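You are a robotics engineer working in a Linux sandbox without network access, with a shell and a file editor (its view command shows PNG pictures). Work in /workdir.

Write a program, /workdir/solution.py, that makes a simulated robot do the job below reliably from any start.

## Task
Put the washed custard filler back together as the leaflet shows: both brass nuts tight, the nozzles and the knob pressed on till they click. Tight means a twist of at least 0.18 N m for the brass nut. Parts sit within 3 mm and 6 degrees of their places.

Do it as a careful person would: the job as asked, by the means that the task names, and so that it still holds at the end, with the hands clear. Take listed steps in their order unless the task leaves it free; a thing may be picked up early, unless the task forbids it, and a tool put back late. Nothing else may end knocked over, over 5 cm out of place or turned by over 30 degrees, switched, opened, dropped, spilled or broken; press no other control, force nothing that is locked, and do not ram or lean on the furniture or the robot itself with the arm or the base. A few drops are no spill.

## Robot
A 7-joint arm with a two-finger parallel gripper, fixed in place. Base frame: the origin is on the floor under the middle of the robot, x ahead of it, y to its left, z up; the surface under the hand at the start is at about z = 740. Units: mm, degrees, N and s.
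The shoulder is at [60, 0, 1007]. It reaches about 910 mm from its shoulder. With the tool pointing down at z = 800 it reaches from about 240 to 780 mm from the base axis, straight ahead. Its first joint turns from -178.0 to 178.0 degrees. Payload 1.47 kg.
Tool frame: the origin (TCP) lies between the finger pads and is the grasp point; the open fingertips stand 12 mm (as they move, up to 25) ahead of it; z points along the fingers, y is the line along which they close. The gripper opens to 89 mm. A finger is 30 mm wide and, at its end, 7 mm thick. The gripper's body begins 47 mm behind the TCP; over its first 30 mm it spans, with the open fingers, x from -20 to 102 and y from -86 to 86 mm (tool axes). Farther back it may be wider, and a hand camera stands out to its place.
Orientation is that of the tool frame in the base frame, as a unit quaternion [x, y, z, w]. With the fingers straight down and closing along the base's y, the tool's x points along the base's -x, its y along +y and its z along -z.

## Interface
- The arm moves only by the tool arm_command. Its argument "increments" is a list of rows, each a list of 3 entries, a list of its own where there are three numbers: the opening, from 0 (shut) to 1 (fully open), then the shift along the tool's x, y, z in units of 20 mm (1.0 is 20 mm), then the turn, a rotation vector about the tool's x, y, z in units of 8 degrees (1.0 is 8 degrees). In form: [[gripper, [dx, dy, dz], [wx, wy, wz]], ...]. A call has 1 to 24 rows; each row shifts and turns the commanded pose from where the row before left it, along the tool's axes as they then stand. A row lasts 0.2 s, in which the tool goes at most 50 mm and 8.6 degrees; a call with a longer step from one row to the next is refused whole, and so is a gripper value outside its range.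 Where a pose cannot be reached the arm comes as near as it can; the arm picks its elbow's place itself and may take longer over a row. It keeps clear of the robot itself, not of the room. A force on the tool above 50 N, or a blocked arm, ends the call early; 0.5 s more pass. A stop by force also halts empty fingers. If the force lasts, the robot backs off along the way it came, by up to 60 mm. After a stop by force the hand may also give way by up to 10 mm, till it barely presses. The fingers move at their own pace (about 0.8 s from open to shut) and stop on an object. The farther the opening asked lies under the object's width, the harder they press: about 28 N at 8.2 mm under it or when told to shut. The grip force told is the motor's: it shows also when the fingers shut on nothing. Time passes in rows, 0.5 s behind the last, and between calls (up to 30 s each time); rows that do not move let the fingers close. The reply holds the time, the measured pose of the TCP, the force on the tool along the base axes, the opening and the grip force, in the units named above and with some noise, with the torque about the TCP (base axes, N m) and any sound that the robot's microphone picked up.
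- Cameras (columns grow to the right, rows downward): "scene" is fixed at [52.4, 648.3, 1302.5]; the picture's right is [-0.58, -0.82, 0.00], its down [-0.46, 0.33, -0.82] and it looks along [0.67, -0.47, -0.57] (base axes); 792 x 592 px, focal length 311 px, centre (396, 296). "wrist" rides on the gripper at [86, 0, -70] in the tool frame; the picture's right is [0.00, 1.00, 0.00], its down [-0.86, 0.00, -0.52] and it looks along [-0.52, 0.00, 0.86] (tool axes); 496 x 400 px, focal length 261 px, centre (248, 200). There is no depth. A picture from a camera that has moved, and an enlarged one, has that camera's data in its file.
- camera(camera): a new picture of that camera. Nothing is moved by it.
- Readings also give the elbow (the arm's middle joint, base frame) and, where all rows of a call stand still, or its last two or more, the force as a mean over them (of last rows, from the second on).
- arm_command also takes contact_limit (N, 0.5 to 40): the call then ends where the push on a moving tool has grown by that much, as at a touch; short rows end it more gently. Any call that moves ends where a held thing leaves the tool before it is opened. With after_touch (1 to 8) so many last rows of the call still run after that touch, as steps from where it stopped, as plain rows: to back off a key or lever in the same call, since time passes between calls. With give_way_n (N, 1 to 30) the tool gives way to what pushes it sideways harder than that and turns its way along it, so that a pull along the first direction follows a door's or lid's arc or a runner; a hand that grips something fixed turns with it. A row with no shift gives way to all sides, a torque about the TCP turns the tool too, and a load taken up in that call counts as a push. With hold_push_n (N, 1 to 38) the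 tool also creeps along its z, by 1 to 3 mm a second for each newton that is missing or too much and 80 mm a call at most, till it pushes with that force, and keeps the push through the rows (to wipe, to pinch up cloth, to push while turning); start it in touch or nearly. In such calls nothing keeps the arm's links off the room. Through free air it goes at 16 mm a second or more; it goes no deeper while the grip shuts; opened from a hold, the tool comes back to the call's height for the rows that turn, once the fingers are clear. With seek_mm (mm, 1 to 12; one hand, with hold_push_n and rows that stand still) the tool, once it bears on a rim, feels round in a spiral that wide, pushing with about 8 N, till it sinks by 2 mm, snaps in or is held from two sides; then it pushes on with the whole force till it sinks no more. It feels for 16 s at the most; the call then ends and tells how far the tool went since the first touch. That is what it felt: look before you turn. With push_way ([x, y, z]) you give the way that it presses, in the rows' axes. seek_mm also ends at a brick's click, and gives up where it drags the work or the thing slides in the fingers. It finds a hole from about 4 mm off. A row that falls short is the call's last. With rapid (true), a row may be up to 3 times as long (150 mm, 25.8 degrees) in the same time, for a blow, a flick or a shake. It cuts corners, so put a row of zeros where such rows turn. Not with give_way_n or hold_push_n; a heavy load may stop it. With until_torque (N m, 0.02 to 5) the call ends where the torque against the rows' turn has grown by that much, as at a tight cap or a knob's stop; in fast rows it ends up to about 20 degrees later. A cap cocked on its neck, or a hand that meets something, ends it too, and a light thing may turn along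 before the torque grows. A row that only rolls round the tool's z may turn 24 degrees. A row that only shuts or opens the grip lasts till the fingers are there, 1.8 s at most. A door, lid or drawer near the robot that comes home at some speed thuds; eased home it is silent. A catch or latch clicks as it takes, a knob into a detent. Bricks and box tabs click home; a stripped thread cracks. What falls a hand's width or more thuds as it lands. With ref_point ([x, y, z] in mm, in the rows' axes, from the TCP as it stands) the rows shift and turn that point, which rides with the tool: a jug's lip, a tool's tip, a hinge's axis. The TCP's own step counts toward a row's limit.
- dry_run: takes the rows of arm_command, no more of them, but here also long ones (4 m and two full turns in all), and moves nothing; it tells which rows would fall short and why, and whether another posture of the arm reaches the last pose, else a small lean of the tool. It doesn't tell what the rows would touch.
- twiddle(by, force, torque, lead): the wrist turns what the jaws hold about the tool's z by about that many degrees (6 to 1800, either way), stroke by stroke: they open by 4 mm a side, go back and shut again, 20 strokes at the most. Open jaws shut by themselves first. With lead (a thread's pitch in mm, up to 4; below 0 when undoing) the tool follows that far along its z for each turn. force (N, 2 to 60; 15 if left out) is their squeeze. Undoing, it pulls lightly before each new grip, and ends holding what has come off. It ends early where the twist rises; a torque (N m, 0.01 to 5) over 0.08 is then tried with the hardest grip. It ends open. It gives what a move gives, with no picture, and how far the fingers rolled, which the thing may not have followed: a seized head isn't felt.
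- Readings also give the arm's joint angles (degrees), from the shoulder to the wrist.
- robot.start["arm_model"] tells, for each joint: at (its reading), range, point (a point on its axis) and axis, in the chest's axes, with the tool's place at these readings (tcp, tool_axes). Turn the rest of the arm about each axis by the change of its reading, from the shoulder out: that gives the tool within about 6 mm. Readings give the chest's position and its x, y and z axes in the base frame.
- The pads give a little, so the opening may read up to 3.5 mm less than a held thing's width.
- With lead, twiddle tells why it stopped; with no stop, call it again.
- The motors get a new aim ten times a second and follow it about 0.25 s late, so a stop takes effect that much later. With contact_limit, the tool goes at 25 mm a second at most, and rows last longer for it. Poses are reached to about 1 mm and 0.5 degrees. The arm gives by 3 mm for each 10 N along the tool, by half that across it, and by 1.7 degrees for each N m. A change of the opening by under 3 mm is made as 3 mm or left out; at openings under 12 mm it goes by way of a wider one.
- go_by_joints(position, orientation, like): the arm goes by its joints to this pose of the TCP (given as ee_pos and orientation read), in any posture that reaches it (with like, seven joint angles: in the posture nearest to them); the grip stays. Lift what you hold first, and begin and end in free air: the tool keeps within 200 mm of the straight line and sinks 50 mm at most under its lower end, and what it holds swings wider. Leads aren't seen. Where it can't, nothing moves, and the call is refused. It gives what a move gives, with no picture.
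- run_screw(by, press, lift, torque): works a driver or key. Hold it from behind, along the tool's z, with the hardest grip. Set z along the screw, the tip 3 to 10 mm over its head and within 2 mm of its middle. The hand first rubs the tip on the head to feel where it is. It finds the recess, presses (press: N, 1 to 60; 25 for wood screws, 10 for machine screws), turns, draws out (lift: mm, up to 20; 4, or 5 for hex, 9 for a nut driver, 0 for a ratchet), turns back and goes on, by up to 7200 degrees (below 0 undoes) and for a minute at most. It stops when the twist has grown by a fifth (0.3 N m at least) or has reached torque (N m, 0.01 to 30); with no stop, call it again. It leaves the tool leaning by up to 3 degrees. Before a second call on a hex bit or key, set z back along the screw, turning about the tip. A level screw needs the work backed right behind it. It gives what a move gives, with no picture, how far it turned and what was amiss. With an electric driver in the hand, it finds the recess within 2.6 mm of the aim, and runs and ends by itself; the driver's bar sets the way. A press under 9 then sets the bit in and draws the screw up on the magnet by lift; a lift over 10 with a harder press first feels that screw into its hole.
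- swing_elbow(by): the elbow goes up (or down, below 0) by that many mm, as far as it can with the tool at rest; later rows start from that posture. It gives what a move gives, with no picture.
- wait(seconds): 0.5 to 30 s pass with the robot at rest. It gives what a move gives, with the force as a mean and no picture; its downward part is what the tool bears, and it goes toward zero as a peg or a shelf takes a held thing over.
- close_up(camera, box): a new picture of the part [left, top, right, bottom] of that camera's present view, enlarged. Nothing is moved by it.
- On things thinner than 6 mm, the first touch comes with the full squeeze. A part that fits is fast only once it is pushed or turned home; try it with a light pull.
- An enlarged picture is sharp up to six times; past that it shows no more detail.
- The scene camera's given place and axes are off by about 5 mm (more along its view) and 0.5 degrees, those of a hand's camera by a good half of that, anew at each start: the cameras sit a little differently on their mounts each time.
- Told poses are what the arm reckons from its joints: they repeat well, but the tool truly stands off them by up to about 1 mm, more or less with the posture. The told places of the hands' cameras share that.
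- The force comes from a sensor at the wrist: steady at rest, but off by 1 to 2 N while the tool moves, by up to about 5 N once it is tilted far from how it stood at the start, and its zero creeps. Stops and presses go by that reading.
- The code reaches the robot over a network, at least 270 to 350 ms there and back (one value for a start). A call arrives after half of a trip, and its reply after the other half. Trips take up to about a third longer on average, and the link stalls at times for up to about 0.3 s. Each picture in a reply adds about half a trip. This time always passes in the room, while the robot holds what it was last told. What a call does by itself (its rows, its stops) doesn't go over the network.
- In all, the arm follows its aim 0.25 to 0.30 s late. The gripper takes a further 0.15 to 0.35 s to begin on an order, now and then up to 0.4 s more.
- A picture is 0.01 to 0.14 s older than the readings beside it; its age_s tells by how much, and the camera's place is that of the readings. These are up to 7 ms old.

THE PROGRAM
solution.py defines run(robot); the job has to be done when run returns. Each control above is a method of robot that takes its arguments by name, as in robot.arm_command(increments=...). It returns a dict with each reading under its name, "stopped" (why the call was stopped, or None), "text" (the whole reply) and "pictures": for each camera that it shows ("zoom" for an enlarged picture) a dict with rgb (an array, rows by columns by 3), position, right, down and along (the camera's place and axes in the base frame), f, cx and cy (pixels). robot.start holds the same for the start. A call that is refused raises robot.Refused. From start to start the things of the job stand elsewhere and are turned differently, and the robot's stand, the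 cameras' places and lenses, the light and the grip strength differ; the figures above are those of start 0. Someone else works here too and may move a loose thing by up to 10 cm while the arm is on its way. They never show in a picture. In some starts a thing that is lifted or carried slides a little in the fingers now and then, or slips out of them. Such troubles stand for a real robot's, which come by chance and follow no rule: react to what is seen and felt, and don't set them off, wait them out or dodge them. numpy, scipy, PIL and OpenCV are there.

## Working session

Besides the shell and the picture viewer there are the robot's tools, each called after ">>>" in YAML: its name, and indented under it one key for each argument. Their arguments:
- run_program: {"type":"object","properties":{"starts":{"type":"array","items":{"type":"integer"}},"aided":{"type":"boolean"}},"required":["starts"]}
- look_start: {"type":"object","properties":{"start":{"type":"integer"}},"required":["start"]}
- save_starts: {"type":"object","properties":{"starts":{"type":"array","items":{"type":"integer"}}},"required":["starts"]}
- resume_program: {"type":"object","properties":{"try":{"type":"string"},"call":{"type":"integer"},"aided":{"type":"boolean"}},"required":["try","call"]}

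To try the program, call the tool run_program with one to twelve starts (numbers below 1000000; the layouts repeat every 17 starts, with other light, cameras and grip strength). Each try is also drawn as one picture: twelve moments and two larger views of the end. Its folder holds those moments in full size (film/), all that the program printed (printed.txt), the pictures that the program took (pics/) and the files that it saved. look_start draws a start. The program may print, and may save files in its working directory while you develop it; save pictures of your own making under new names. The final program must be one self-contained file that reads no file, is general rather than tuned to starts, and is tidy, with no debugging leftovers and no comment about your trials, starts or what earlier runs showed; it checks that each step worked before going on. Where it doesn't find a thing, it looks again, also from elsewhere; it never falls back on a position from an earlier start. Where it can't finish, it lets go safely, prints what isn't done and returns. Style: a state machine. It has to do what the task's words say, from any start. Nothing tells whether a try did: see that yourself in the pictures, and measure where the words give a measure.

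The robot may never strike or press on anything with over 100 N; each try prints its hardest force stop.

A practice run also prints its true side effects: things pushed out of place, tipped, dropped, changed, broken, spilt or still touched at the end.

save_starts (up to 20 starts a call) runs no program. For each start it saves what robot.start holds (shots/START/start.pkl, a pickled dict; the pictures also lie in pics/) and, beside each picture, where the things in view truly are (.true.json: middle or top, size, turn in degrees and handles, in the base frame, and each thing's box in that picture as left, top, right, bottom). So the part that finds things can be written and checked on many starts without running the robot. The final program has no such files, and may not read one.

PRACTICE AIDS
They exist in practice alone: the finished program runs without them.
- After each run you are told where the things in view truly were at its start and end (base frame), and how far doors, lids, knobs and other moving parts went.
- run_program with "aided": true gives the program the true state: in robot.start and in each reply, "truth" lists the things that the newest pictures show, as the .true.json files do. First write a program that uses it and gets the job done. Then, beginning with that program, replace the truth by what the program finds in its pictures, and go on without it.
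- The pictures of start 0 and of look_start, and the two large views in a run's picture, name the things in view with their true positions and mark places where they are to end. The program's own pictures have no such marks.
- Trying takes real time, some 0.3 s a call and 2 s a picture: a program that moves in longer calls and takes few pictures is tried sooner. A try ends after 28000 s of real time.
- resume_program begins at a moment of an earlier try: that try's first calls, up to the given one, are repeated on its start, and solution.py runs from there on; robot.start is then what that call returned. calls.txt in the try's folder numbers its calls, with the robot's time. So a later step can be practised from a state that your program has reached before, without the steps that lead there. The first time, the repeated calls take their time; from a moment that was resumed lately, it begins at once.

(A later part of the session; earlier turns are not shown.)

>>> run_program:
  starts: [23,25,26,32]

```text
start 23: the program ran to its end; ended at 473 s after 232 calls; force stops 0; side effects: none; picture: runs/015_start23/film.png
truly, at the start (base frame, mm): custard filler base middle [473.0, 276.0, 809.0], turned 134.0 degrees; wear plate middle [138.0, 484.0, 756.0], turned -46.0 degrees; pump gasket middle [203.0, 546.0, 755.0], turned -46.0 degrees; pump cover middle [197.0, 678.0, 759.0], turned -48.0 degrees; pump housing middle [362.0, 458.0, 752.0], turned -65.0 degrees; lobe rotor middle [246.0, 372.0, 751.0], turned 70.0 degrees; lobe rotor middle [309.0, 326.0, 751.0], turned 76.0 degrees; hopper middle [777.0, 307.0, 800.0], turned 52.0 degrees; follower plate middle [650.0, 395.0, 769.0], turned -135.0 degrees; hopper lid middle [703.0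, -60.0, 757.0], turned 120.0 degrees; drip tray middle [582.0, 21.0, 750.0], turned 31.0 degrees; brass nut middle [320.0, 225.0, 747.0], turned 11.0 degrees; filling nozzle middle [502.0, 132.0, 747.0], turned -26.0 degrees; brass nut middle [187.0, 348.0, 747.0], turned -141.0 degrees; filling nozzle middle [576.0, 112.0, 747.0], turned -49.0 degrees; dose knob middle [362.0, 164.0, 749.0], turned -138.0 degrees
truly, at the end (base frame, mm): custard filler base middle [473.0, 276.0, 809.0], turned 134.0 degrees; wear plate middle [470.0, 272.0, 823.0], turned 134.0 degrees; pump gasket middle [469.0, 273.0, 852.0], turned 134.0 degrees; pump cover middle [470.0, 272.0, 866.0], turned -46.0 degrees; pump housing middle [474.0, 277.0, 838.0], turned 134.0 degrees; hopper middle [777.0, 307.0, 800.0], turned 52.0 degrees; follower plate middle [650.0, 395.0, 769.0], turned -135.0 degrees; hopper lid middle [703.0, -60.0, 757.0], turned 120.0 degrees; drip tray middle [520.0, 322.0, 761.0], turned -46.0 degrees; brass nut middle [430.0, 314.0, 876.0], turned -45.0 degrees; filling nozzle middle [502.0, 132.0, 747.0], turned -26.0 degrees; brass nut middle [510.0, 231.0, 876.0], turned 164.0 degrees; filling nozzle middle [537.0, 296.0, 837.0], turned 134.0 degrees; dose knob middle [383.0, 265.0, 830.0], turned -119.0 degrees; hopper stand middle [655.0, 209.0, 749.0], turned 135.0 degrees; leaflet middle [470.0, 632.0, 873.0], turned -46.0 degrees
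s[t], self.goals(t)), t) for t in loose)
                                           ~~~~~~~^^^^^^^^^^^^^^^^^^^^^^^^^^^^^^^^^^^
  File "solution.py", line 1141, in plan_detour
    for place in world.vacancies(thing):
                 ~~~~~~~~~~~~~~~^^^^^^^
  File "solution.py", line 949, in vacancies
    near = [thing.middle + distance * inward for distance in (0, 40, 80)] * (bottom(*thing.body) < self.floor + 10)
           ~~~~~~~~~~~~~~~~~~~~~~~~~~~~~~~~~~~~~~~~~~~~~~~~~~~~~~~~~~~~~~~^~~~~~~~~~~~~~~~~~~~~~~~~~~~~~~~~~~~~~~~~
TypeError: can't multiply sequence by non-int of type 'numpy.bool'

left 4 t 472.6 real 1223 cpu 50

start 25: the program ran to its end; ended at 511 s after 253 calls; force stops 0; side effects: none; picture: runs/015_start25/film.png
truly, at the start (base frame, mm): custard filler base middle [409.0, 350.0, 809.0], turned 141.0 degrees; wear plate middle [49.0, 527.0, 756.0], turned -39.0 degrees; pump gasket middle [105.0, 597.0, 755.0], turned -39.0 degrees; pump cover middle [162.0, 667.0, 765.0], turned -39.0 degrees; pump housing middle [293.0, 528.0, 752.0], turned -59.0 degrees; lobe rotor middle [248.0, 391.0, 751.0], turned 110.0 degrees; lobe rotor middle [174.0, 477.0, 751.0], turned -17.0 degrees; hopper middle [745.0, 339.0, 791.0], turned 114.0 degrees; follower plate middle [770.0, 164.0, 769.0], turned 13.0 degrees; hopper lid middle [584.0, 22.0, 757.0], turned 133.0 degrees; drip tray middle [502.0, 101.0, 750.0], turned 55.0 degrees; brass nut middle [340.0, 203.0, 747.0], turned -45.0 degrees; filling nozzle middle [419.0, 170.0, 747.0], turned -32.0 degrees; brass nut middle [228.0, 309.0, 747.0], turned -63.0 degrees; filling nozzle middle [473.0, 159.0, 747.0], turned -45.0 degrees; dose knob middle [574.0, 440.0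, 749.0], turned 66.0 degrees
truly, at the end (base frame, mm): custard filler base middle [409.0, 350.0, 809.0], turned 141.0 degrees; wear plate middle [406.0, 346.0, 823.0], turned 141.0 degrees; pump gasket middle [406.0, 346.0, 852.0], turned 141.0 degrees; pump cover middle [406.0, 346.0, 866.0], turned -39.0 degrees; pump housing middle [410.0, 351.0, 838.0], turned 141.0 degrees; hopper middle [745.0, 339.0, 791.0], turned 114.0 degrees; follower plate middle [770.0, 164.0, 769.0], turned 13.0 degrees; hopper lid middle [584.0, 22.0, 757.0], turned 133.0 degrees; drip tray middle [450.0, 402.0, 761.0], turned -39.0 degrees; brass nut middle [361.0, 383.0, 876.0], turned -39.0 degrees; filling nozzle middle [424.0, 415.0, 837.0], turned 141.0 degrees; brass nut middle [451.0, 310.0, 876.0], turned -70.0 degrees; filling nozzle middle [471.0, 378.0, 837.0], turned 141.0 degrees; dose knob middle [321.0, 328.0, 830.0], turned 76.0 degrees; hopper stand middle [601.0, 276.0, 749.0], turned 153.0 degrees; leaflet middle [413.0, 709.0, 873.0], turned -46.0 degrees
s[t], self.goals(t)), t) for t in loose)
                                           ~~~~~~~^^^^^^^^^^^^^^^^^^^^^^^^^^^^^^^^^^^
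  File "solution.py", line 1141, in plan_detour
    for place in world.vacancies(thing):
                 ~~~~~~~~~~~~~~~^^^^^^^
  File "solution.py", line 949, in vacancies
    near = [thing.middle + distance * inward for distance in (0, 40, 80)] * (bottom(*thing.body) < self.floor + 10)
           ~~~~~~~~~~~~~~~~~~~~~~~~~~~~~~~~~~~~~~~~~~~~~~~~~~~~~~~~~~~~~~~^~~~~~~~~~~~~~~~~~~~~~~~~~~~~~~~~~~~~~~~~
TypeError: can't multiply sequence by non-int of type 'numpy.bool'

left 3 t 510.1 real 1532 cpu 63

start 26: the program ran to its end; ended at 468 s after 242 calls; force stops 0; side effects: none; picture: runs/015_start26/film.png
truly, at the start (base frame, mm): custard filler base middle [458.0, 340.0, 809.0], turned -48.0 degrees; wear plate middle [82.0, 494.0, 756.0], turned -45.0 degrees; pump gasket middle [145.0, 558.0, 755.0], turned -45.0 degrees; pump cover middle [209.0, 621.0, 765.0], turned -45.0 degrees; pump housing middle [333.0, 483.0, 752.0], turned -41.0 degrees; lobe rotor middle [392.0, 534.0, 751.0], turned -45.0 degrees; lobe rotor middle [302.0, 373.0, 751.0], turned -113.0 degrees; hopper middle [666.0, 105.0, 792.0], turned 10.0 degrees; follower plate middle [771.0, 109.0, 769.0], turned 32.0 degrees; hopper lid middle [647.0, -24.0, 757.0], turned -140.0 degrees; drip tray middle [555.0, 52.0, 750.0], turned 43.0 degrees; brass nut middle [225.0, 320.0, 747.0], turned -162.0 degrees; filling nozzle middle [467.0, 138.0, 747.0], turned -43.0 degrees; brass nut middle [309.0, 285.0, 747.0], turned -106.0 degrees; filling nozzle middle [508.0, 100.0, 747.0], turned -53.0 degrees; dose knob middle [325.0, 219.0, 749.0], turned 18.0 degrees
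truly, at the end (base frame, mm): custard filler base middle [458.0, 340.0, 809.0], turned -48.0 degrees; wear plate middle [461.0, 344.0, 823.0], turned -48.0 degrees; pump gasket middle [462.0, 343.0, 852.0], turned 132.0 degrees; pump cover middle [461.0, 344.0, 866.0], turned -48.0 degrees; pump housing middle [457.0, 339.0, 838.0], turned -48.0 degrees; lobe rotor middle [473.0, 331.0, 837.0], turned 88.0 degrees; hopper middle [666.0, 105.0, 792.0], turned 10.0 degrees; follower plate middle [771.0, 109.0, 769.0], turned 32.0 degrees; hopper lid middle [647.0, -24.0, 757.0], turned -140.0 degrees; drip tray middle [409.0, 294.0, 761.0], turned 133.0 degrees; brass nut middle [338.0, 298.0, 753.0], turned 138.0 degrees; filling nozzle middle [467.0, 138.0, 747.0], turned -43.0 degrees; brass nut middle [312.0, 282.0, 747.0], turned -103.0 degrees; filling nozzle middle [508.0, 100.0, 747.0], turned -53.0 degrees; dose knob middle [549.0, 348.0, 830.0], turned 16.0 degrees; drying board middle [145.0, 558.0, 746.0], turned -45.0 degrees
wear plate, carry: stopped in row 24: the held thing left the tool; the commanded pose is now the measured one
lobe rotor, approach: it is not where it was
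pump cover, lift: it slipped out of the fingers
brass nut, approach: it is not where it was
brass nut, carry: stopped in row 6: the held thing left the tool; the commanded pose is now the measured one
ttr(job, 'advance') else state()
            ~~~~~~~~~~~^^^^^^^
  File "solution.py", line 1210, in advance
    return state()
  File "solution.py", line 1573, in search
    self.thing = (world.spot(world.mosaic(views), kind) or world.hunt(views, kind, [lost.middle], heights)
                                                           ~~~~~~~~~~^^^^^^^^^^^^^^^^^^^^^^^^^^^^^^^^^^^^^
  File "solution.py", line 932, in hunt
    spreads = [LYING] * (height == 0) + [LEANING] * (kind is not BASE)
              ~~~~~~~~^~~~~~~~~~~~~~~
TypeError: can't multiply sequence by non-int of type 'numpy.bool'

left 7 t 467.2 real 995 cpu 68

start 32: the program ran to its end; ended at 442 s after 230 calls; force stops 0; side effects: fill nozzle0 is still touched; picture: runs/015_start32/film.png
truly, at the start (base frame, mm): custard filler base middle [403.0, 303.0, 809.0], turned -43.0 degrees; wear plate middle [65.0, 490.0, 756.0], turned -46.0 degrees; pump gasket middle [130.0, 552.0, 755.0], turned -46.0 degrees; pump cover middle [195.0, 614.0, 765.0], turned -46.0 degrees; pump housing middle [296.0, 465.0, 752.0], turned -47.0 degrees; lobe rotor middle [260.0, 207.0, 751.0], turned -151.0 degrees; lobe rotor middle [213.0, 279.0, 751.0], turned 174.0 degrees; hopper middle [685.0, 310.0, 800.0], turned 133.0 degrees; follower plate middle [780.0, 90.0, 769.0], turned 108.0 degrees; hopper lid middle [616.0, -66.0, 757.0], turned -8.0 degrees; drip tray middle [528.0, 65.0, 750.0], turned 50.0 degrees; brass nut middle [157.0, 317.0, 747.0], turned 73.0 degrees; filling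 nozzle middle [450.0, 146.0, 747.0], turned -49.0 degrees; brass nut middle [193.0, 389.0, 747.0], turned 149.0 degrees; filling nozzle middle [446.0, 67.0, 747.0], turned -45.0 degrees; dose knob middle [254.0, 342.0, 749.0], turned -110.0 degrees
truly, at the end (base frame, mm): custard filler base middle [403.0, 303.0, 809.0], turned -43.0 degrees; wear plate middle [406.0, 306.0, 823.0], turned 137.0 degrees; pump gasket middle [405.0, 306.0, 852.0], turned 137.0 degrees; pump cover middle [406.0, 305.0, 866.0], turned -43.0 degrees; pump housing middle [401.0, 302.0, 838.0], turned -43.0 degrees; lobe rotor middle [394.0, 318.0, 837.0], turned 137.0 degrees; lobe rotor middle [418.0, 294.0, 837.0], turned 92.0 degrees; hopper middle [685.0, 310.0, 800.0], turned 133.0 degrees; follower plate middle [780.0, 90.0, 769.0], turned 108.0 degrees; hopper lid middle [616.0, -66.0, 757.0], turned -8.0 degrees; drip tray middle [358.0, 254.0, 761.0], turned -43.0 degrees; brass nut middle [363.0, 346.0, 876.0], turned 48.0 degrees; filling nozzle middle [449.0, 146.0, 787.0], turned -49.0 degrees; brass nut middle [448.0, 266.0, 876.0], turned 106.0 degrees; filling nozzle middle [446.0, 67.0, 747.0], turned -45.0 degrees; dose knob middle [492.0, 318.0, 830.0], turned -137.0 degrees
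pump housing, pick: it is not where it was
thing, [(0, self.held_grip())], goals)
                    ~~~~~~~~~~~^^^^^^^^^^^^^^^^^^^^^^^^^^^^^^^^^^^^^^^^^^^^^^^^^^^^^^^^
  File "solution.py", line 1141, in plan_detour
    for place in world.vacancies(thing):
                 ~~~~~~~~~~~~~~~^^^^^^^
  File "solution.py", line 949, in vacancies
    near = [thing.middle + distance * inward for distance in (0, 40, 80)] * (bottom(*thing.body) < self.floor + 10)
           ~~~~~~~~~~~~~~~~~~~~~~~~~~~~~~~~~~~~~~~~~~~~~~~~~~~~~~~~~~~~~~~^~~~~~~~~~~~~~~~~~~~~~~~~~~~~~~~~~~~~~~~~
TypeError: can't multiply sequence by non-int of type 'numpy.bool'

left 5 t 441.6 real 1026 cpu 52
```

```bash
cd /workdir && cat lg.py; python3 lg.py 015_start26 2 | cut -c1-250
```

```text
# lg.py run steps(comma/-range) [states regex] : print log sections
import sys,glob,re
d=sorted(glob.glob(f'/workdir/runs/{sys.argv[1]}*'))[0]
steps=set()
for x in sys.argv[2].split(','):
    a=list(map(int,x.split('-'))); steps|=set(range(a[0],a[-1]+1))
pat=sys.argv[3] if len(sys.argv)>3 else '.'
heads='-h' in sys.argv
on=False
for l in open(d+'/log.txt'):
    m=re.match(r'== (\w+) step (\d+)',l)
    if m: on=int(m[2]) in steps and re.match(pat,m[1])
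    if on and (m or not heads):
        l=l.rstrip().replace('arm_command','A').replace("the force on the tool changed by as much as was asked; the commanded pose now lies on the row's line, as far along as the tool got",'touch').replace('hold-vs-nominal','H').replace("'contact_limit'",'cl').replace('stopped in row','row')
        l=re.sub(r' (real|cpu) \d+| t[\d.]+| J7 \S+| ::$','',l); l=re.sub(r'\[ +','[',l); l=re.sub(r' +',' ',l).replace(', ',' ')
        print(l[:420])
== choose step 2 wear plate call 74
== approach step 2 wear plate call 74
 #75 A[12] p[82.7 494.3 856.2] F[0.4 0.0 -0.2] T[0.01 0.04 0.01] w72.0 g0.2
 fit WEAR_PLATE v[76] score 0.86 n351 at [82.03 494.21 757.07] moved [-0.11 -0.74 -0.79] [-1.11 0.16 -0.09]
 fit WEAR_PLATE v[76] score 0.86 n351 at [82.03 494.21 757.07] moved [-0.11 -0.74 -0.79] [-1.11 0.16 -0.09]
 #77 A[3] p[82.4 494.7 800.4] F[0.1 0.0 -0.3] T[0.01 0.02 0.0] w72.4 g0.0
== pick step 2 wear plate call 77
 fit WEAR_PLATE v[78] score 0.74 n345 at [82.12 493.82 757.2 ] moved [0.1 -0.39 0.13] [0.03 0.02 0.01]
 fit WEAR_PLATE v[78] score 0.74 n345 at [82.12 493.82 757.2 ] moved [0.09 -0.39 0.13] [0.03 0.03 0.01]
 #79 A[6] {cl: 5} p[82.6 494.0 775.7] F[0.4 0.3 -0.5] T[-0.03 0.05 0.01] w72.4 g0.1
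 #80 A[3] p[82.7 493.9 775.5] F[0.39 -0.04 -0.11] T[-0.03 0.11 0.0] w58.0 g24.7
== lift step 2 wear plate call 80 H [0.27 0. 0.33] [0. 0. 0.] to-seat [367.92 178.31 -64.44] [0.48 0.98 -177.56]
 #81 A[4] p[82.8 494.0 815.9] F[0.6 0.0 -3.9] T[0.01 0.08 0.0] w58.0 g25.4
 fit WEAR_PLATE v[82] score 0.81 n300 at [82.35 494.8 797.57] moved [-0.24 0.85 -0.26] [-0.09 -0.11 0. ]
 fit WEAR_PLATE v[82] score 0.80 n300 at [82.36 494.8 797.52] moved [-0.23 0.85 -0.3 ] [-0.12 -0.12 0.01]
== carry step 2 wear plate call 82 H [1.09 0.43 0.59] [-0.01 -0.15 -0. ] to-seat [368.47 177.5 -24.08] [0.28 0.68 -177.47]
 #83 A[24] p[409.3 388.4 943.2] F[0.2 -0.2 -0.2] T[0.05 0.01 0.01] w29.2 g2.1 :: row 24: the held thing left the tool; the commanded pose is now the measured one
!! wear plate carry: row 24: the held thing left the tool; the commanded pose is now the measured one
== recover step 2 wear plate call 83 H [1.09 0.43 0.59] [-0.01 -0.15 -0. ] to-seat [68.09 6.8 101.54] [-0.02 -0.15 29.28]
 #84 A[1] p[409.3 388.4 943.2] F[0.31 0.11 -0.41] T[0.0 0.04 0.01] w0.0 g17.8 :: row 1: the held thing left the tool; the commanded pose is now the measured one
 #85 A[3] p[409.4 388.4 943.2] F[0.3 0.13 -0.41] T[-0.02 0.03 0.01] w72.0 g0.1
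 #86 A[4] p[408.3 388.5 1023.7] F[0.3 0.3 -0.2] T[-0.03 0.05 0.0] w72.0 g0.1
== search step 2 wear plate call 86
 #87 A[11] p[424.3 324.5 1034.8] F[0.4 0.1 -0.3] T[0.02 -0.02 0.04] w88.8 g0.0
 #89 A[4] p[345.2 394.9 1034.6] F[0.2 0.0 -0.4] T[0.07 -0.06 0.05] w88.8 g0.0
 fit WEAR_PLATE v[90 88] score 0.66 n823 at [305.62 334.53 751.27] moved [-0.28 -0.21 -3.43] [-8.62 -14.07 -0.9 ]
== choose step 2 wear plate call 90
== approach step 2 wear plate call 90
 #91 A[11] p[294.4 341.2 849.2] F[0.7 0.1 -0.3] T[-0.04 0.09 -0.02] w72.0 g0.1
 fit WEAR_PLATE v[92] score 0.82 n329 at [305.91 334.14 752.86] moved [0.3 -0.39 1.58] [-0.27 -1.16 0.05]
 fit WEAR_PLATE v[92] score 0.82 n329 at [305.91 334.14 752.86] moved [0.3 -0.39 1.58] [-0.27 -1.16 0.05]
 #93 A[3] p[294.0 340.7 794.7] F[0.6 0.1 -0.2] T[-0.02 0.08 -0.01] w72.0 g0.0
== pick step 2 wear plate call 93
 fit WEAR_PLATE v[94] score 0.78 n324 at [305.94 334.32 752.79] moved [0.02 0.19 -0.06] [-0.23 -0.14 -0.01]
 fit WEAR_PLATE v[94] score 0.78 n324 at [305.94 334.33 752.8 ] moved [0.02 0.19 -0.06] [-0.23 -0.13 -0.01]
 #95 A[6] {cl: 5} p[301.6 337.3 771.4] F[0.5 0.1 -0.4] T[-0.05 0.06 -0.02] w72.0 g0.1
 #96 A[3] p[301.1 337.4 771.5] F[0.21 0.17 -0.41] T[-0.07 0.13 -0.05] w58.0 g25.4
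== lift step 2 wear plate call 96 H [-0.14 0. 0.09] [0. 0. 0.] to-seat [-97.99 -121.39 -68.95] [-12.48 -15.81 104.75]
 #97 A[4] p[300.7 337.1 811.4] F[0.5 0.1 -4.3] T[-0.03 0.06 -0.02] w58.0 g25.1
 fit WEAR_PLATE v[98] score 0.79 n301 at [306.35 332.91 792.83] moved [0.32 -0.42 0.05] [-0.06 -0.05 -0.21]
 fit WEAR_PLATE v[98] score 0.79 n301 at [306.36 332.9 792.81] moved [0.32 -0.43 0.03] [-0.08 -0.06 -0.22]
== carry step 2 wear plate call 98 H [-0.3 0.46 0.19] [-0.07 -0.08 0.2 ] to-seat [-96.86 -121.67 -28.96] [-12.58 -15.84 104.44]
 #99 A[21] p[461.8 342.5 918.9] F[0.3 0.2 -4.1] T[-0.03 0.03 0.01] w58.0 g24.9
== align step 2 wear plate call 99 H [-0.3 0.46 0.19] [-0.07 -0.08 0.2 ] to-seat [-0.12 0.09 76.13] [0.24 -0.08 -0.01]
 fit WEAR_PLATE v[100] score 0.81 n300 at [462.43 342.64 899.49] moved [-0.02 -0.01 -0.06] [-0.08 0.09 0.11]
 fit WEAR_PLATE v[100] score 0.81 n300 at [462.43 342.65 899.49] moved [-0.02 -0.01 -0.07] [-0.11 0.13 0.11]
 fit BASE v[101] score 0.65 n382 at [458.46 340.04 809.18] moved [0. 0.25 0.13] [-0. -0.05 -0.02]
 fit BASE v[101] score 0.66 n382 at [458.34 340.14 809.12] moved [-0.11 0.36 0.07] [-0.03 -0.18 -0.13]
 #102 A[3] {cl: 12} p[462.2 343.1 905.1] F[0.3 0.5 -3.9] T[-0.05 0.02 0.0] w58.0 g25.2
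== insert step 2 wear plate call 102 H [-0.3 0.44 0.25] [-0.19 -0.09 0.09] to-seat [-0.06 0.49 62.14] [0.09 -0.04 0.12]
 #103 A[16] {cl: 6} p[462.4 342.8 885.6] F[-0.1 -0.4 -3.1] T[-0.03 -0.01 -0.01] w58.0 g24.8 :: row 7: touch
 #104 A[12] {cl: 6} p[462.3 342.8 885.6] F[0.1 -0.1 -3.2] T[-0.06 0.0 0.0] w58.0 g25.1 :: row 3: touch
 #105 A[6] {'hold_push_n': 9 'push_way': [-0.0 0.0 1.0] 'seek_mm': 3} p[461.6 343.1 843.6] F[-1.11 -0.69 0.84] T[0.01 0.03 0.0] w58.0 g24.3 :: the tool went since the first touch: [-0.7 0.5 -42.1] | row 6: it sank and bears again or is held from two 
== release step 2 wear plate call 105 H [-0.3 0.44 0.25] [-0.19 -0.09 0.09] to-seat [-0.57 -0.9 0.65] [-0.56 0.3 -0.25]
 #106 A[3] p[461.7 343.1 843.6] F[0.07 0.04 -0.9] T[-0.01 0.04 0.01] w72.0 g0.1
 #107 A[4] p[461.5 343.1 924.0] F[0.3 0.3 -0.4] T[-0.04 0.04 0.0] w72.0 g0.2
== verify step 2 wear plate call 107
 fit WEAR_PLATE v[108] score 0.53 n270 at [462.14 343.68 823.35] moved [0.11 0.37 0.11] [-0.03 -0. -0.06]
 fit WEAR_PLATE v[108] score 0.61 n284 at [461.67 342.34 828.56] moved [-0.36 -0.97 5.32] [-1.34 -0.27 0.2 ]
== next_step step 2 wear plate call 108
```

View /workdir/runs/015_start26/film.png

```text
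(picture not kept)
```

```bash
cd /workdir && python3 lg.py 015_start26 7,8 'pick|lift|carry|recover|search' | cut -c1-200 | grep -v "^ fit.*moved.*$^" | head -70; python3 lg.py 015_start26 3,4 'approach|search' | cut -c1-170| head -20
```

```text
== pick step 7 pump cover call 190
 fit COVER v[191] score 0.70 n497 at [208.67 621.34 765.79] moved [-0.34 -0.34 0.54] [0.06 -0.08 0. ]
 fit COVER v[191] score 0.70 n497 at [208.67 621.34 765.79] moved [-0.34 -0.33 0.53] [0.06 -0.08 0. ]
 #192 A[6] {cl: 5} p[208.4 621.1 787.5] F[0.3 0.4 -0.6] T[-0.04 0.03 0.01] w57.6 g0.1
 #193 A[3] p[208.9 621.3 786.9] F[0.21 0.33 -0.68] T[-0.05 0.02 0.0] w43.6 g24.5
== lift step 7 pump cover call 193 H [-0.33 0. -0.08] [0. 0. 0.] to-seat [-375.94 0.21 -100.07] [0.03 0.27 2.64]
 #194 A[4] p[208.8 621.0 827.3] F[0.1 0.1 -0.9] T[-0.01 0.0 0.0] w32.4 g0.2 :: row 4: the held thing left the tool; the commanded pose is now the measured one
!! pump cover lift: it slipped out of the fingers
== recover step 7 pump cover call 194 H [-0.33 0. -0.08] [0. 0. 0.] to-seat [-375.78 0.51 -59.67] [0.28 0.32 2.8 ]
 #195 A[1] p[208.7 620.9 827.0] F[0.31 0.29 -0.74] T[-0.03 0.05 0.0] w0.0 g20.7
 #196 A[3] p[208.7 620.9 827.0] F[0.35 0.29 -0.73] T[-0.05 0.05 0.0] w58.0 g0.2
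 #197 A[4] p[208.8 620.3 907.1] F[0.2 0.3 -0.8] T[-0.05 0.01 0.0] w58.0 g0.1
== search step 7 pump cover call 197
 #198 A[7] p[250.9 571.5 960.1] F[0.1 0.3 -0.5] T[0.04 -0.06 0.04] w88.8 g0.0
 #200 A[4] p[148.0 597.5 960.2] F[0.3 0.2 -0.5] T[0.07 -0.03 0.06] w88.8 g0.0
 fit COVER v[201 199] score 0.70 n1122 at [209.63 621.32 764.79] moved [-1.46 -0.49 1.08] [0.75 -0.46 0.61]
== pick step 7 pump cover call 204
 fit COVER v[205] score 0.69 n499 at [209.39 620.64 765.64] moved [-0.32 -0.22 0.08] [0.11 -0.09 -0.01]
 fit COVER v[205] score 0.69 n499 at [209.39 620.64 765.64] moved [-0.32 -0.22 0.08] [0.11 -0.09 -0.01]
 #206 A[6] {cl: 5} p[209.1 620.9 786.3] F[0.1 0.4 -0.7] T[-0.05 0.0 0.02] w57.6 g0.0
 #207 A[3] p[209.3 621.0 787.0] F[0.2 0.44 -0.58] T[-0.07 0.02 0.01] w43.2 g25.0
== lift step 7 pump cover call 207 H [-0.52 0. 0.17] [0. 0. 0.] to-seat [375.37 -0.25 -100.23] [-0.25 -0.21 1.62]
 #208 A[4] p[209.2 620.8 827.8] F[0.1 0.3 -1.9] T[-0.03 0.01 0.01] w43.2 g24.8
 fit COVER v[209] score 0.72 n441 at [209.38 620.06 806.03] moved [0.21 -0.34 -0.16] [-0.27 0.32 -0.01]
 fit COVER v[209] score 0.72 n442 at [209.37 620.04 806.01] moved [0.2 -0.36 -0.19] [-0.31 0.37 -0.01]
== carry step 7 pump cover call 209 H [-0.56 0.41 0.33] [0.14 -0.4 0.01] to-seat [374.68 -0.19 -59.83] [0.24 -0.22 1.64]
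 #210 A[15] p[460.2 343.0 929.5] F[0.2 0.4 -1.8] T[-0.06 0.03 0.02] w43.2 g24.4
== recover step 8 brass nut call 219
 #220 A[1] p[226.0 319.9 846.6] F[0.3 0.37 -0.73] T[-0.05 0.04 0.01] w39.2 g0.1
 #221 A[3] p[226.0 319.9 846.6] F[0.32 0.37 -0.73] T[-0.04 0.04 0.01] w39.2 g0.1
 #222 A[4] p[226.5 319.1 927.1] F[0.4 0.5 -0.5] T[-0.06 0.04 0.0] w39.2 g0.1
== search step 8 brass nut call 222
 #223 A[6] p[255.1 261.5 959.8] F[0.2 0.4 -0.7] T[0.02 -0.06 0.03] w88.8 g0.1
 #225 A[4] p[160.2 310.0 959.6] F[0.0 0.3 -0.5] T[0.05 -0.07 0.03] w88.8 g0.0
 fit NUT v[226 224] score 0.61 n388 at [204.73 311.34 746.75] moved [-0.76 0.66 0.04] [0.01 -0.02 -4.32]
== pick step 8 brass nut call 229
 fit NUT v[230] score 0.73 n175 at [204.3 310.32 746.88] moved [-0.31 -0.57 0.1 ] [-0.07 0.01 -0.36]
 fit NUT v[230] score 0.74 n175 at [204.22 309.86 746.71] moved [-0.39 -1.02 -0.07] [1.8 -1.78 1.57]
 #231 A[7] {cl: 5} p[204.2 310.0 766.9] F[0.2 0.5 -0.5] T[-0.05 0.03 0.01] w38.8 g0.0
 #232 A[3] p[204.2 309.8 767.0] F[0.22 0.27 -0.2] T[-0.08 0.03 0.0] w25.2 g24.5
== lift step 8 brass nut call 232 H [0.58 0. -0.53] [0. 0. 0.] to-seat [-92.18 -212.84 -119.85] [-0.68 0.08 26.21]
 #233 A[4] p[203.5 310.2 807.1] F[0.2 0.3 -1.2] T[-0.03 0.02 0.01] w25.2 g25.3
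 fit NUT v[234] score 0.73 n111 at [204.37 309.73 786.79] moved [0.2 -0.68 -0.14] [1.01 -0.16 0.22]
 fit NUT v[234] score 0.76 n110 at [204.42 309.48 786.5 ] moved [0.25 -0.94 -0.43] [1.87 -0.11 1.22]
== carry step 8 brass nut call 234 H [-0.44 0.26 -0.38] [-0.05 1.02 -0.22] to-seat [-91.73 -212.67 -79.94] [0.28 0.54 26.36]
 #235 A[12] p[256.4 340.9 947.9] F[0.7 0.6 -0.7] T[-0.07 0.09 0.01] w0.0 g20.3 :: heard: thud | row 6: the held thing left the tool; the commanded pose is now the measured one
!! brass nut carry: row 6: the held thing left the tool; the commanded pose is now the measured one
== recover step 8 brass nut call 235 H [-0.44 0.26 -0.38] [-0.05 1.02 -0.22] to-seat [-79.12 -151.9 60.31] [0.21 0.68 19.18]
 #236 A[1] p[256.3 340.9 947.8] F[0.36 0.48 -0.7] T[-0.05 0.06 0.01] w0.0 g20.7
 #237 A[3] p[256.3 340.9 947.9] F[0.37 0.45 -0.69] T[-0.05 0.04 0.01] w38.8 g0.1
 #238 A[4] p[256.7 340.1 1027.9] F[0.3 0.2 -0.6] T[-0.02 0.04 0.01] w38.8 g0.0
== search step 8 brass nut call 238
 #239 A[8] p[288.9 275.4 1037.5] F[0.3 0.5 -0.6] T[-0.01 -0.05 0.04] w88.8 g0.0
 #241 A[4] p[183.4 336.3 1037.3] F[0.2 0.4 -0.6] T[0.04 -0.05 0.04] w88.8 g0.1
 fit NUT v[240 242] score 0.22 n392 at [335.01 296.73 746.7 ] moved [-3.43 -2.67 -0.01] [0.01 -0. 0.82]
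 fit NUT v[242 240] score 0.28 n174 at [-36.81 514.22 746.71] moved [0.98 -0.06 -0. ] [0.01 0. 0.86]
 fit NUT v[242 240] score 0.22 n367 at [9.08 468.2 746.71] moved [-1.22 -0.83 0. ] [-0.02 0.02 -1.62]
Traceback (most recent call last):
 File "solution.py" line 1716 in run
 state = job.advance(state) if hasattr(job 'advance') else state()
 ~~~~~~~~~~~^^^^^^^
 File "solution.py" line 1210 in advance
 return state()
 File "solution.py" line 1573 in search
 self.thing = (world.spot(world.mosaic(views) kind) or world.hunt(views kind [lost.middle] heights)
 ~~~~~~~~~~^^^^^^^^^^^^^^^^^^^^^^^^^^^^^^^^^^^^^
 File "solution.py" line 932 in hunt
 spreads = [LYING] * (height == 0) + [LEANING] * (kind is not BASE)
 ~~~~~~~~^~~~~~~~~~~~~~~
TypeError: can't multiply sequence by non-int of type 'numpy.bool'
== approach step 3 lobe rotor call 108
 #109 A[24] p[302.7 373.6 850.1] F[0.7 -0.2 -0.6] T[0.03 0.1 0.01] w46.0 g0.1
 #110 A[1] p[303.0 373.7 850.5] F[0.2 0.2 -0.5] T[-0.03 0.01 0.01] w46.0 g0.1
 fit ROTOR v[111] score 0.06 n273 at [302.54 370.96 750.74] moved [-0.43 -2.83 -0.01] [-0. 0.01 -0.95]
 fit ROTOR v[111] score 0.06 n274 at [302.27 370.46 750.06] moved [-0.7 -3.33 -0.69] [-0.04 -1.55 -1.59]
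!! lobe rotor approach: it is not where it was
== search step 3 lobe rotor call 114
 #115 A[12] p[326.5 313.1 960.4] F[0.3 0.3 -0.4] T[0.02 -0.04 0.03] w88.8 g0.0
 #117 A[4] p[237.7 370.4 960.6] F[0.4 0.1 -0.4] T[0.06 -0.04 0.06] w88.8 g0.1
 fit ROTOR v[118 116] score 0.59 n572 at [245.47 330.13 750.75] moved [0.38 -0.36 0.04] [-0.01 0.02 -2.74]
== approach step 3 lobe rotor call 118
 #119 A[10] p[394.2 526.3 851.6] F[0.0 0.2 -0.3] T[0.01 -0.03 0.02] w46.4 g0.1
 fit ROTOR v[120] score 0.86 n280 at [392.88 533.99 750.81] moved [-0.99 -1.68 0.08] [0.01 0.02 -0.14]
 fit ROTOR v[120] score 0.87 n280 at [392.89 534.08 751.12] moved [-0.98 -1.58 0.38] [-0. 0.07 -0.14]
 #121 A[3] p[393.5 524.2 798.0] F[0.2 0.0 -0.3] T[0.05 -0.01 0.02] w46.4 g0.0
== approach step 4 lobe rotor call 134
 #135 A[17] p[263.4 327.8 852.8] F[0.1 0.3 -0.5] T[-0.01 0.07 0.02] w45.6 g0.1
 fit ROTOR v[136] score 0.80 n242 at [244.46 329.67 750.66] moved [-1.02 -0.46 -0.08] [-0.02 0.14 0.2 ]
 fit ROTOR v[136] score 0.81 n242 at [244.12 329.71 750.38] moved [-1.35 -0.42 -0.37] [-0.13 0.64 0.29]
 #137 A[3] p[262.4 327.1 796.7] F[0.3 0.4 -0.6] T[-0.02 0.1 0.03] w45.6 g0.1
```

```bash
cd /workdir && for s in 23 25 26 32; do echo "-- $s"; grep -E "^== (align)" runs/015_start$s/log.txt | sed -E 's/ call.*nominal//; s/to-seat.*//; s/ +/ /g; s/== align step//' | tr '\n' ';'; echo; grep -c seek_mm runs/015_start$s/log.txt; done; python3 lg.py 015_start32 10 | cut -c1-200 | head -24
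```

```text
-- 23
 0 dose knob [ 0.44 -0.41 -0.13] [ 0.01 -0.01 0.01] ; 1 drip tray [ 0.77 -0.47 0.21] [ 0.08 -0.22 -0.1 ] ; 2 wear plate [ 0.02 -0.38 0.56] [ 0.03 -0.2 -0.08] ; 3 lobe rotor [-0.48 -0.32 -0.05] [-0.03 -0.1 -0.33] ; 4 lobe rotor [-0.91 -0.3 0.23] [-0.01 -0.48 -0.08] ; 5 pump housing [-0.24 -0.19 -0.38] [-0. -0.52 0.06] ; 6 pump gasket [-0.28 -0.21 0.14] [ 0.19 -0.14 -0.08] ; 7 pump cover [-0.41 -0.36 -1.07] [-0.2 0.03 0.03] ; 8 brass nut [-1.95 -0.03 0.68] [ 0.24 0.67 -0.05] ; 9 brass nut [-0.56 -0.21 0.11] [ 0.1 -0.56 -0.03] ; 10 filling nozzle [-0.01 -0.45 0.67] [-0.33 0.35 0.55] ;
3
-- 25
 0 dose knob [ 0.06 0.11 -0.31] [ 0.02 -0.18 -0. ] ; 1 drip tray [-0.83 0.15 -0.83] [ 0.22 -0.09 -0.02] ; 2 wear plate [0.53 0.22 0.57] [ 0.04 -0.04 0.04] ; 3 lobe rotor [ 0.37 0.27 -0.46] [ 0.02 -0.48 -0.31] ; 4 lobe rotor [ 0.63 0.14 -0.52] [ 0.12 -0.52 0.08] ; 5 pump housing [0.42 0.26 0.1 ] [ 0.06 -0.11 0.05] ; 6 pump gasket [ 0.15 0.19 -0.15] [ 0.01 -0.33 -0.26] ; 7 pump cover [-0.25 0.11 -0.07] [-0.1 -0.31 0.01] ; 8 brass nut [-1. 0.22 -0.24] [0. 0.84 0.2 ] ; 9 brass nut [-0.43 0.2 -0. ] [-0.05 -0.88 0.01] ; 10 filling nozzle [-0.41 0.24 0.59] [0. 0.54 0.18] ; 11 filling nozzle [-0.45 0.17 0.03] [-0. 0.43 -0.25] ;
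2
-- 26
 0 dose knob [ 0.3 0.29 -0.42] [ 0.02 -0.14 -0. ] ; 1 drip tray [ 0.31 0.24 -0.83] [0.01 0. 0.24] ; 2 wear plate [-0.3 0.46 0.19] [-0.07 -0.08 0.2 ] ; 3 lobe rotor [-0.24 0.45 0.59] [ 0.13 -0.3 0.15] ; 4 lobe rotor [-0.08 0.27 0.23] [-0.05 -0.17 0.2 ] ; 5 pump housing [ 0.83 0.44 -0.07] [ 0.11 -0.04 -0.14] ; 6 pump gasket [1.34 0.41 0.09] [ 0.06 -0.03 0.04] ; 7 pump cover [-0.56 0.41 0.33] [ 0.14 -0.4 0.01] ;
3
-- 32
 0 dose knob [ 0.06 -0.33 0.3 ] [ 0.01 0.07 -0. ] ; 1 drip tray [-1.3 -0.22 0.16] [-0.4 0.18 -0.53] ; 2 wear plate [-0.43 -0.28 -0.54] [ 0.1 0.03 -0.05] ; 3 lobe rotor [-1.34 -0.29 0.56] [0.06 0.57 0.03] ; 4 lobe rotor [-0.11 -0.34 0.06] [ 0.08 0.36 -0.33] ; 5 pump housing [-0.29 -0.17 -0.2 ] [ 0.3 -0.29 0.03] ; 6 pump gasket [-0.26 -0.24 -0.26] [-0.03 -0.24 0.07] ; 7 pump cover [-0.1 -0.3 0.29] [-0.13 -0.48 -0.08] ; 8 brass nut [-2.14 -0.28 -0.08] [ 0.04 0.95 -0.2 ] ; 9 brass nut [-1.63 -0.22 -0.55] [-0. 1.17 0.02] ;
4
== choose step 10 filling nozzle call 222
== approach step 10 filling nozzle call 222
 #223 A[7] p[458.8 157.6 848.5] F[0.8 -0.2 0.4] T[0.01 0.12 0.04] w31.5 g0.0
 fit NOZZLE v[224] score 0.76 n277 at [451.37 145.85 747.95] moved [2.72 -2.31 -0. ] [0.01 0.01 -0.02]
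 fit NOZZLE v[224] score 0.76 n277 at [451.35 145.84 747.85] moved [2.69 -2.33 -0.1 ] [0.29 0.23 0.05]
 #225 A[3] p[462.2 155.4 793.1] F[0.2 -0.2 -0.2] T[0.01 0.04 0.05] w31.5 g0.0
== pick step 10 filling nozzle call 225
 fit NOZZLE v[226] score 0.67 n276 at [451.43 144.91 747.89] moved [0.05 -0.94 -0.06] [-0.01 0.01 -0.01]
 fit NOZZLE v[226] score 0.68 n276 at [451.26 144.75 747.38] moved [-0.11 -1.1 -0.57] [0.24 -0.64 -0.06]
 #227 A[7] {cl: 5} p[463.4 155.9 767.9] F[0.4 0.2 0.4] T[-0.05 0.07 0.01] w31.5 g0.0
 #228 A[3] p[463.5 156.2 768.3] F[0.57 -0.01 0.18] T[-0.04 0.08 0.02] w17.5 g22.0
== lift step 10 filling nozzle call 228 H [-0.55 0. -0.17] [0. 0. 0.] to-seat [176.39 -86.33 23.69] [5.11 -5.81 0.57]
 #229 A[4] p[463.5 155.7 808.3] F[-0.1 -0.2 -0.1] T[0.01 -0.01 0.02] w17.5 g22.2
 fit NOZZLE v[230] score 0.74 n232 at [450.23 144.97 787.95] moved [-0.92 -0.17 -0.13] [0.77 -0.8 -0.45]
 fit NOZZLE v[230] score 0.74 n215 at [449.9 144.68 787.48] moved [-1.25 -0.45 -0.6 ] [0.77 -0.75 -0.45]
== carry step 10 filling nozzle call 230 H [-1.72 -0.33 -0.47] [0.01 1.11 0.45] to-seat [176.2 -45.6 24.1] [6.25 -6.26 0.53]
== set_down step 10 filling nozzle call 230 H [-1.72 -0.33 -0.47] [0.01 1.11 0.45] to-seat [176.2 -45.6 24.1] [6.25 -6.26 0.53]
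Traceback (most recent call last):
 File "solution.py" line 1716 in run
 state = job.advance(state) if hasattr(job 'advance') else state()
 ~~~~~~~~~~~^^^^^^^
 File "solution.py" line 1210 in advance
 return state()
 File "solution.py" line 1458 in set_down
```

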